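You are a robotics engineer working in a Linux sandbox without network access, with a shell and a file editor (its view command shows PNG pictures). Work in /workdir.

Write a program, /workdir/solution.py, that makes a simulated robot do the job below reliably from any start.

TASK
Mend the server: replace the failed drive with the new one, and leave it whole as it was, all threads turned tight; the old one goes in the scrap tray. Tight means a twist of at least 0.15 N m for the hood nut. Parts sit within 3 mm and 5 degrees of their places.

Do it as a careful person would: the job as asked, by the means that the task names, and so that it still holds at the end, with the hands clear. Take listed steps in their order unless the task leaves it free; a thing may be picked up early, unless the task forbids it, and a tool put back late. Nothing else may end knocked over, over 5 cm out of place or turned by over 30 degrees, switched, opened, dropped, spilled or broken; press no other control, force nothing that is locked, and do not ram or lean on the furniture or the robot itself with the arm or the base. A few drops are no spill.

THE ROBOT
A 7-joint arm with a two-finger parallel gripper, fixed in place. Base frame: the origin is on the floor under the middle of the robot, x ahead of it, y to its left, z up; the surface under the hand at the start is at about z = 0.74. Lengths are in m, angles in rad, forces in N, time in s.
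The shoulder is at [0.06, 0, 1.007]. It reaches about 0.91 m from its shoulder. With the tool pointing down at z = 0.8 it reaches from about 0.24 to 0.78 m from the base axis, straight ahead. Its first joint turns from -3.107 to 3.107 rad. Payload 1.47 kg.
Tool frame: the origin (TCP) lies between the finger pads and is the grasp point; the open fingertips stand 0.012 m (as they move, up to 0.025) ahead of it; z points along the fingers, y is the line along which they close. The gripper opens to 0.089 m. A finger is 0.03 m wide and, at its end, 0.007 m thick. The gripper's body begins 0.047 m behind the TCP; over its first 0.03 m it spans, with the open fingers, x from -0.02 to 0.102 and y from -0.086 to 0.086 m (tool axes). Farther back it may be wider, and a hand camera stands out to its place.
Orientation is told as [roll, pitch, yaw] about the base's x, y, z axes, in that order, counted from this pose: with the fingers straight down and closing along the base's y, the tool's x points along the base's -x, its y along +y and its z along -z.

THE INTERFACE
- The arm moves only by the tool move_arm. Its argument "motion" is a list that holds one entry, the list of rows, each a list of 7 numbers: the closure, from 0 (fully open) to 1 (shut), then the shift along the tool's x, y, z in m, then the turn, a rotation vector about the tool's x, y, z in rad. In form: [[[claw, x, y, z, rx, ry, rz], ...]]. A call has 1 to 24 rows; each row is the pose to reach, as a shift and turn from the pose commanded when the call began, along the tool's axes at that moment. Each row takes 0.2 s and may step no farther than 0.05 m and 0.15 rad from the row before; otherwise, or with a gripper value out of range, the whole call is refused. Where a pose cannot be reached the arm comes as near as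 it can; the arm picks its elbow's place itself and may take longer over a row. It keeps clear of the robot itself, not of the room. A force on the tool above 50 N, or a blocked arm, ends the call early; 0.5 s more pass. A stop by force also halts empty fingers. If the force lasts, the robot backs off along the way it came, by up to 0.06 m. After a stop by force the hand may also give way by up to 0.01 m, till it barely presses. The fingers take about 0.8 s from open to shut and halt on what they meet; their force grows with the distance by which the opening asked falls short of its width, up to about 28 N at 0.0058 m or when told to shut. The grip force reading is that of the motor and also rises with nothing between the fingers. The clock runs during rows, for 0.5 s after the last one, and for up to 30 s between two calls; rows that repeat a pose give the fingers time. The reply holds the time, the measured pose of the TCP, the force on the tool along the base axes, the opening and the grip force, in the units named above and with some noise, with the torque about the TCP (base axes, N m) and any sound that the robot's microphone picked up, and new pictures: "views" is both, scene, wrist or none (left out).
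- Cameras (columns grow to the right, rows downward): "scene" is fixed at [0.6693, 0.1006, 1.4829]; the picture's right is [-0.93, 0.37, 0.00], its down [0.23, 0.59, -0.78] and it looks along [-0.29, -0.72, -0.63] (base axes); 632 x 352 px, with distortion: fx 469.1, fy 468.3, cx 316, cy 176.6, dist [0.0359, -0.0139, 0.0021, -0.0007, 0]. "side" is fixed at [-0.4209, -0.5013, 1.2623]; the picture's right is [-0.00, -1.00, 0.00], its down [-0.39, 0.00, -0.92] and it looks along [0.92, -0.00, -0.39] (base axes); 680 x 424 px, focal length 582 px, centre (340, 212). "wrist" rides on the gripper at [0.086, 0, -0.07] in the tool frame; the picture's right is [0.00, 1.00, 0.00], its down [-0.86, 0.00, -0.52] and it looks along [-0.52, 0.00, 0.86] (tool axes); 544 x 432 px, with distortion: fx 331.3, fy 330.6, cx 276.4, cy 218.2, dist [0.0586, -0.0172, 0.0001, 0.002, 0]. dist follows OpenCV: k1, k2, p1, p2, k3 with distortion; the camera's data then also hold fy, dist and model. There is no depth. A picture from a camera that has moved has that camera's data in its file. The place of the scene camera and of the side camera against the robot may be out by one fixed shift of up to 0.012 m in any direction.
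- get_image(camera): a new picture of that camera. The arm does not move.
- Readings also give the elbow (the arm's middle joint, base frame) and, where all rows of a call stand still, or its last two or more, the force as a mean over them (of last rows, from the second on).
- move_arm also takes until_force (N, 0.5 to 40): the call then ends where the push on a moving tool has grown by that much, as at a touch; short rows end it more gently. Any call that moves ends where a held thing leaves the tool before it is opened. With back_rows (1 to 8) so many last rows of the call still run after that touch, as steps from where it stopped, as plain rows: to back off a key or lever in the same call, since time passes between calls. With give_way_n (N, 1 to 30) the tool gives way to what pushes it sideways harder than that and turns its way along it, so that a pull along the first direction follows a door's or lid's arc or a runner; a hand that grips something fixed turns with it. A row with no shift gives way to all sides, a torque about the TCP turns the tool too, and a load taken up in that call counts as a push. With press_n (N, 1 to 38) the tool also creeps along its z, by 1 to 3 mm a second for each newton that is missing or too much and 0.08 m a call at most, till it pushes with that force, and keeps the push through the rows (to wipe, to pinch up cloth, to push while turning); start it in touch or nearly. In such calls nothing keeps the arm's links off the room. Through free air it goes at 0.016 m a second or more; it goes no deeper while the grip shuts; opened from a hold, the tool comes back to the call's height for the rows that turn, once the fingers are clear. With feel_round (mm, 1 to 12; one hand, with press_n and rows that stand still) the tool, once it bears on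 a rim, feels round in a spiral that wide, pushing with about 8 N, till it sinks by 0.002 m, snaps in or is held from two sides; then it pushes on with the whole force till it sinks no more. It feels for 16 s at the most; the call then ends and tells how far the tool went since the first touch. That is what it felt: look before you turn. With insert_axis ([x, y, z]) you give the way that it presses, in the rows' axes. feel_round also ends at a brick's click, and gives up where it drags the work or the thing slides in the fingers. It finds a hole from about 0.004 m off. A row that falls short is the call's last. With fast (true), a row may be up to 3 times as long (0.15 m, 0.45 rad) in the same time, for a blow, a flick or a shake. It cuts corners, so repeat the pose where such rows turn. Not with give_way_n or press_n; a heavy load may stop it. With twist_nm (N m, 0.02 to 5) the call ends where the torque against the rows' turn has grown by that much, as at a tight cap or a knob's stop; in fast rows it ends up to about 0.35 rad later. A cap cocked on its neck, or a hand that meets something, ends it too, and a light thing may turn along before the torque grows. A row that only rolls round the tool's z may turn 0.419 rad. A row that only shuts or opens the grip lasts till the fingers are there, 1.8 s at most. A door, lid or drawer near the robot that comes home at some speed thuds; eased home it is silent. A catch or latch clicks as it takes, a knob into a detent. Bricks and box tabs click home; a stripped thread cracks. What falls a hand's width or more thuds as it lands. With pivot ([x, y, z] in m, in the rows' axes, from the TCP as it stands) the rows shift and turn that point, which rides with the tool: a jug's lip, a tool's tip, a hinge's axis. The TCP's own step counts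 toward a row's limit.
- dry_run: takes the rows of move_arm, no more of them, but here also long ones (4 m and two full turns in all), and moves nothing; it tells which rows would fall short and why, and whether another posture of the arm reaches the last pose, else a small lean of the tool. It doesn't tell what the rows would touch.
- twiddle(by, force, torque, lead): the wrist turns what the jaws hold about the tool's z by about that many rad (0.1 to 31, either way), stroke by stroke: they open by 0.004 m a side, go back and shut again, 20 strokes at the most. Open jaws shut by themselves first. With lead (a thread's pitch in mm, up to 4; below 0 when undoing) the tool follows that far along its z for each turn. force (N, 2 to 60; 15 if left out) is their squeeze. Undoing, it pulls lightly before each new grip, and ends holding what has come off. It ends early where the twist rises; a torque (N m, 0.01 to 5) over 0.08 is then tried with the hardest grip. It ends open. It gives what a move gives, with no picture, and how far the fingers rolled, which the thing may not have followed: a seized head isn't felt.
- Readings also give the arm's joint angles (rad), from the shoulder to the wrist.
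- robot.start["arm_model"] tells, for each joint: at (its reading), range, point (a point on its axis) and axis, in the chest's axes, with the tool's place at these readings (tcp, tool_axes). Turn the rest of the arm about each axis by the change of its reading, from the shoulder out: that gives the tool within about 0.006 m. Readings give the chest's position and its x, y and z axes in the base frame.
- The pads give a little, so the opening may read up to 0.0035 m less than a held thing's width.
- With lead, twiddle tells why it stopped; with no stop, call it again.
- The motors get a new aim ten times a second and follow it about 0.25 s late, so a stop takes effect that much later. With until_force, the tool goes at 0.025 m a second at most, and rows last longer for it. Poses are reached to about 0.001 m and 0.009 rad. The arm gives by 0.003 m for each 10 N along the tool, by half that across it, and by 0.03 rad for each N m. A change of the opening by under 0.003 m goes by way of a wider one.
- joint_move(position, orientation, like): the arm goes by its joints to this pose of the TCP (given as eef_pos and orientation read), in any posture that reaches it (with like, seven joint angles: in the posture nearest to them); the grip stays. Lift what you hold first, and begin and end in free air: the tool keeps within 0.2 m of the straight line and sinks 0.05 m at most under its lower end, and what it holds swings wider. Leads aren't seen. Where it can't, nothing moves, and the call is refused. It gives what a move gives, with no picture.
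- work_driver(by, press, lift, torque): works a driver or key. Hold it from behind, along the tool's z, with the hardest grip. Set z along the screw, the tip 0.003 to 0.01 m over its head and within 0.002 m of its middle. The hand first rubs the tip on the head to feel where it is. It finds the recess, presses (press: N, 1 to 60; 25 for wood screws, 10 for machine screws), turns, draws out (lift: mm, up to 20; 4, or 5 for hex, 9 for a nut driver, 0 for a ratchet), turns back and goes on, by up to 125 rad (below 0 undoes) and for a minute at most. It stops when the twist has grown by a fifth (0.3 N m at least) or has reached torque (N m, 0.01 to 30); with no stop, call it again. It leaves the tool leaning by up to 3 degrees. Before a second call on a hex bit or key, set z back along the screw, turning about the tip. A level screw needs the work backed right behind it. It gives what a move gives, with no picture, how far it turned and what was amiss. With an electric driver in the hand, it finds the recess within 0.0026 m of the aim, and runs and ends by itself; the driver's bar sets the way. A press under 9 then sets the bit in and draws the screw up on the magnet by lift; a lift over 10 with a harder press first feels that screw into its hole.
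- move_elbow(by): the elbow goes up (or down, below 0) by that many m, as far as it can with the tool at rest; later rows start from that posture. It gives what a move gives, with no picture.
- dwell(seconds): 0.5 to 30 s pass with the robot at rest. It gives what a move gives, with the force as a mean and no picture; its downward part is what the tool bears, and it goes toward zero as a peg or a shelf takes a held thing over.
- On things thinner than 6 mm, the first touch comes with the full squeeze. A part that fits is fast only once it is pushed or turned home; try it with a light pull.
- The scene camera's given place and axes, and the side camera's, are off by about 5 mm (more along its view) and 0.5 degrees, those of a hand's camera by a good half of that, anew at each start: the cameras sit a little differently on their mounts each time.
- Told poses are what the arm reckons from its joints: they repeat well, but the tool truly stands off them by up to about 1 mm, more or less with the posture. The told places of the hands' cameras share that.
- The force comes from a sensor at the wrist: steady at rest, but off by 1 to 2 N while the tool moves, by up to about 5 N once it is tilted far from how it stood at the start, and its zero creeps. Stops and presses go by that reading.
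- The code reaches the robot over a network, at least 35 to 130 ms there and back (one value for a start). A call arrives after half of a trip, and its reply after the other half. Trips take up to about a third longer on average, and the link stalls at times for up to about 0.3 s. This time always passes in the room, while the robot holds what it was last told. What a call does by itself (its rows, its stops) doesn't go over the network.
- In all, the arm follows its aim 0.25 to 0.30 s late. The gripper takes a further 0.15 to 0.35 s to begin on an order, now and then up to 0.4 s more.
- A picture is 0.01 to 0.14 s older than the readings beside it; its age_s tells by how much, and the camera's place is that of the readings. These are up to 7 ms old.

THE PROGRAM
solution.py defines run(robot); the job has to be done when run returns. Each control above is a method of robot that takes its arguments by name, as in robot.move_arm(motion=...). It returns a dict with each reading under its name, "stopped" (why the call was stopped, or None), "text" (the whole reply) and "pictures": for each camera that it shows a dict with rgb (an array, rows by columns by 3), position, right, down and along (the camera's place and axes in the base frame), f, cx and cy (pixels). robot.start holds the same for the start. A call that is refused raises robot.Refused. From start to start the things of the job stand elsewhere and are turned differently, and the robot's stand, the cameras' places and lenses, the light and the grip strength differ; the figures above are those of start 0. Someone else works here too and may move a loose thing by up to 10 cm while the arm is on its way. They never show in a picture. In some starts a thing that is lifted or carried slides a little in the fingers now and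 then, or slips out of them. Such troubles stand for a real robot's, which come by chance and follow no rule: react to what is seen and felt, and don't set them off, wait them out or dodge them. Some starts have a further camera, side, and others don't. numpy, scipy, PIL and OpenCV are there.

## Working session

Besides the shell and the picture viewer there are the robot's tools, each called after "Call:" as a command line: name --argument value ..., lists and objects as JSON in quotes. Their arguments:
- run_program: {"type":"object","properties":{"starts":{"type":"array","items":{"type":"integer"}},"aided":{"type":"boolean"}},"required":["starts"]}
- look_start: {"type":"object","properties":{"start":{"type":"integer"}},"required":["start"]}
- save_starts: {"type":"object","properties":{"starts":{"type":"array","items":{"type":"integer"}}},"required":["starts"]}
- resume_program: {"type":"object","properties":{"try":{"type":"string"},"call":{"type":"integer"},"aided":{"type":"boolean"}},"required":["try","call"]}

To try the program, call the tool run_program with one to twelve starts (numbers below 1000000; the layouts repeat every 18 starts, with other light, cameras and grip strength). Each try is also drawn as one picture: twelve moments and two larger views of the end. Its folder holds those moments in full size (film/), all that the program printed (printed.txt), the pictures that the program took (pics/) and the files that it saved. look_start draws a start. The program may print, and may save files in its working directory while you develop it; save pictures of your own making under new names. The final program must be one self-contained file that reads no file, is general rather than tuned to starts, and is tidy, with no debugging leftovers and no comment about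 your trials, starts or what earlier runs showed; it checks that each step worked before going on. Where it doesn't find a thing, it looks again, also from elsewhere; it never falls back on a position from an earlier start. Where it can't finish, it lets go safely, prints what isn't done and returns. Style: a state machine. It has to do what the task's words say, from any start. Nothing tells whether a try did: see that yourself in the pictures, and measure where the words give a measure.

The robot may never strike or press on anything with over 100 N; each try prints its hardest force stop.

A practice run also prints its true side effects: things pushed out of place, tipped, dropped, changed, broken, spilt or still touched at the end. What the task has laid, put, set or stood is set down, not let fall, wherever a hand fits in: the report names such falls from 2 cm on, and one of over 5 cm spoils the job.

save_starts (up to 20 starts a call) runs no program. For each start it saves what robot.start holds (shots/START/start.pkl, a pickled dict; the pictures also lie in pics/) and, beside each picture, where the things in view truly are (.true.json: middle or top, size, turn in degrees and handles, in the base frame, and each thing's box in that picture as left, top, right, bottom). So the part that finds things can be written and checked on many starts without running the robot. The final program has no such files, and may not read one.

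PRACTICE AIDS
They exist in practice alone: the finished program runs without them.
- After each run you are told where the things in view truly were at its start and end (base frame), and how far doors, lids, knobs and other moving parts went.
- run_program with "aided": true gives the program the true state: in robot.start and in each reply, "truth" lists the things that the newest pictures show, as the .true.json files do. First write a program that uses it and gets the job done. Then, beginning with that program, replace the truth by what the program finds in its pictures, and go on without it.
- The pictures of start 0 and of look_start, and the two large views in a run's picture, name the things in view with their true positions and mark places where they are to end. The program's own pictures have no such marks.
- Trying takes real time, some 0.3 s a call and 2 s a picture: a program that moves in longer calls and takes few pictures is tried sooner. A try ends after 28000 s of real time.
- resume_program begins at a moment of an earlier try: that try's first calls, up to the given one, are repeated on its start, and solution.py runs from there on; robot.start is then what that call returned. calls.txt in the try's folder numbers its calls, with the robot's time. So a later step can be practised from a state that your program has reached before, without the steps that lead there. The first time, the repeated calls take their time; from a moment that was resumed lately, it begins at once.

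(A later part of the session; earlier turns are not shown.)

View /workdir/tmp/a.png

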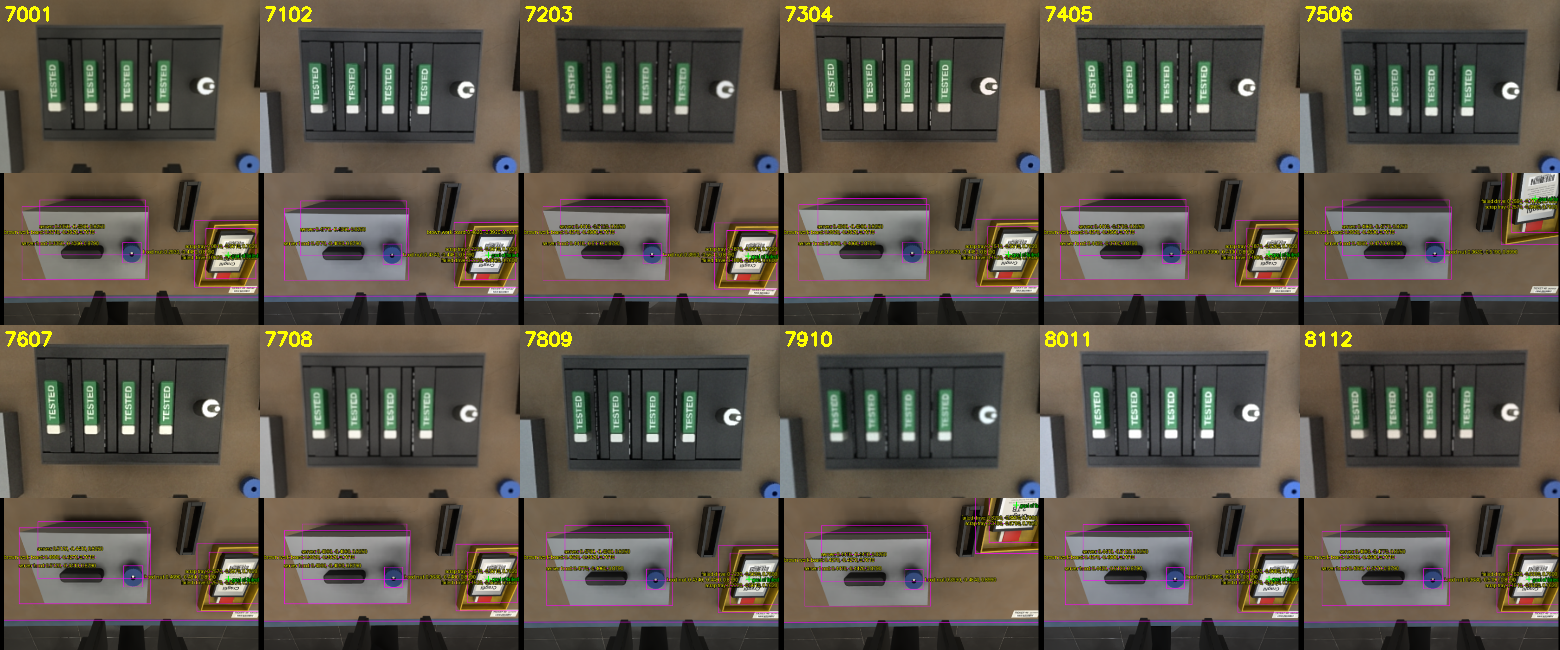

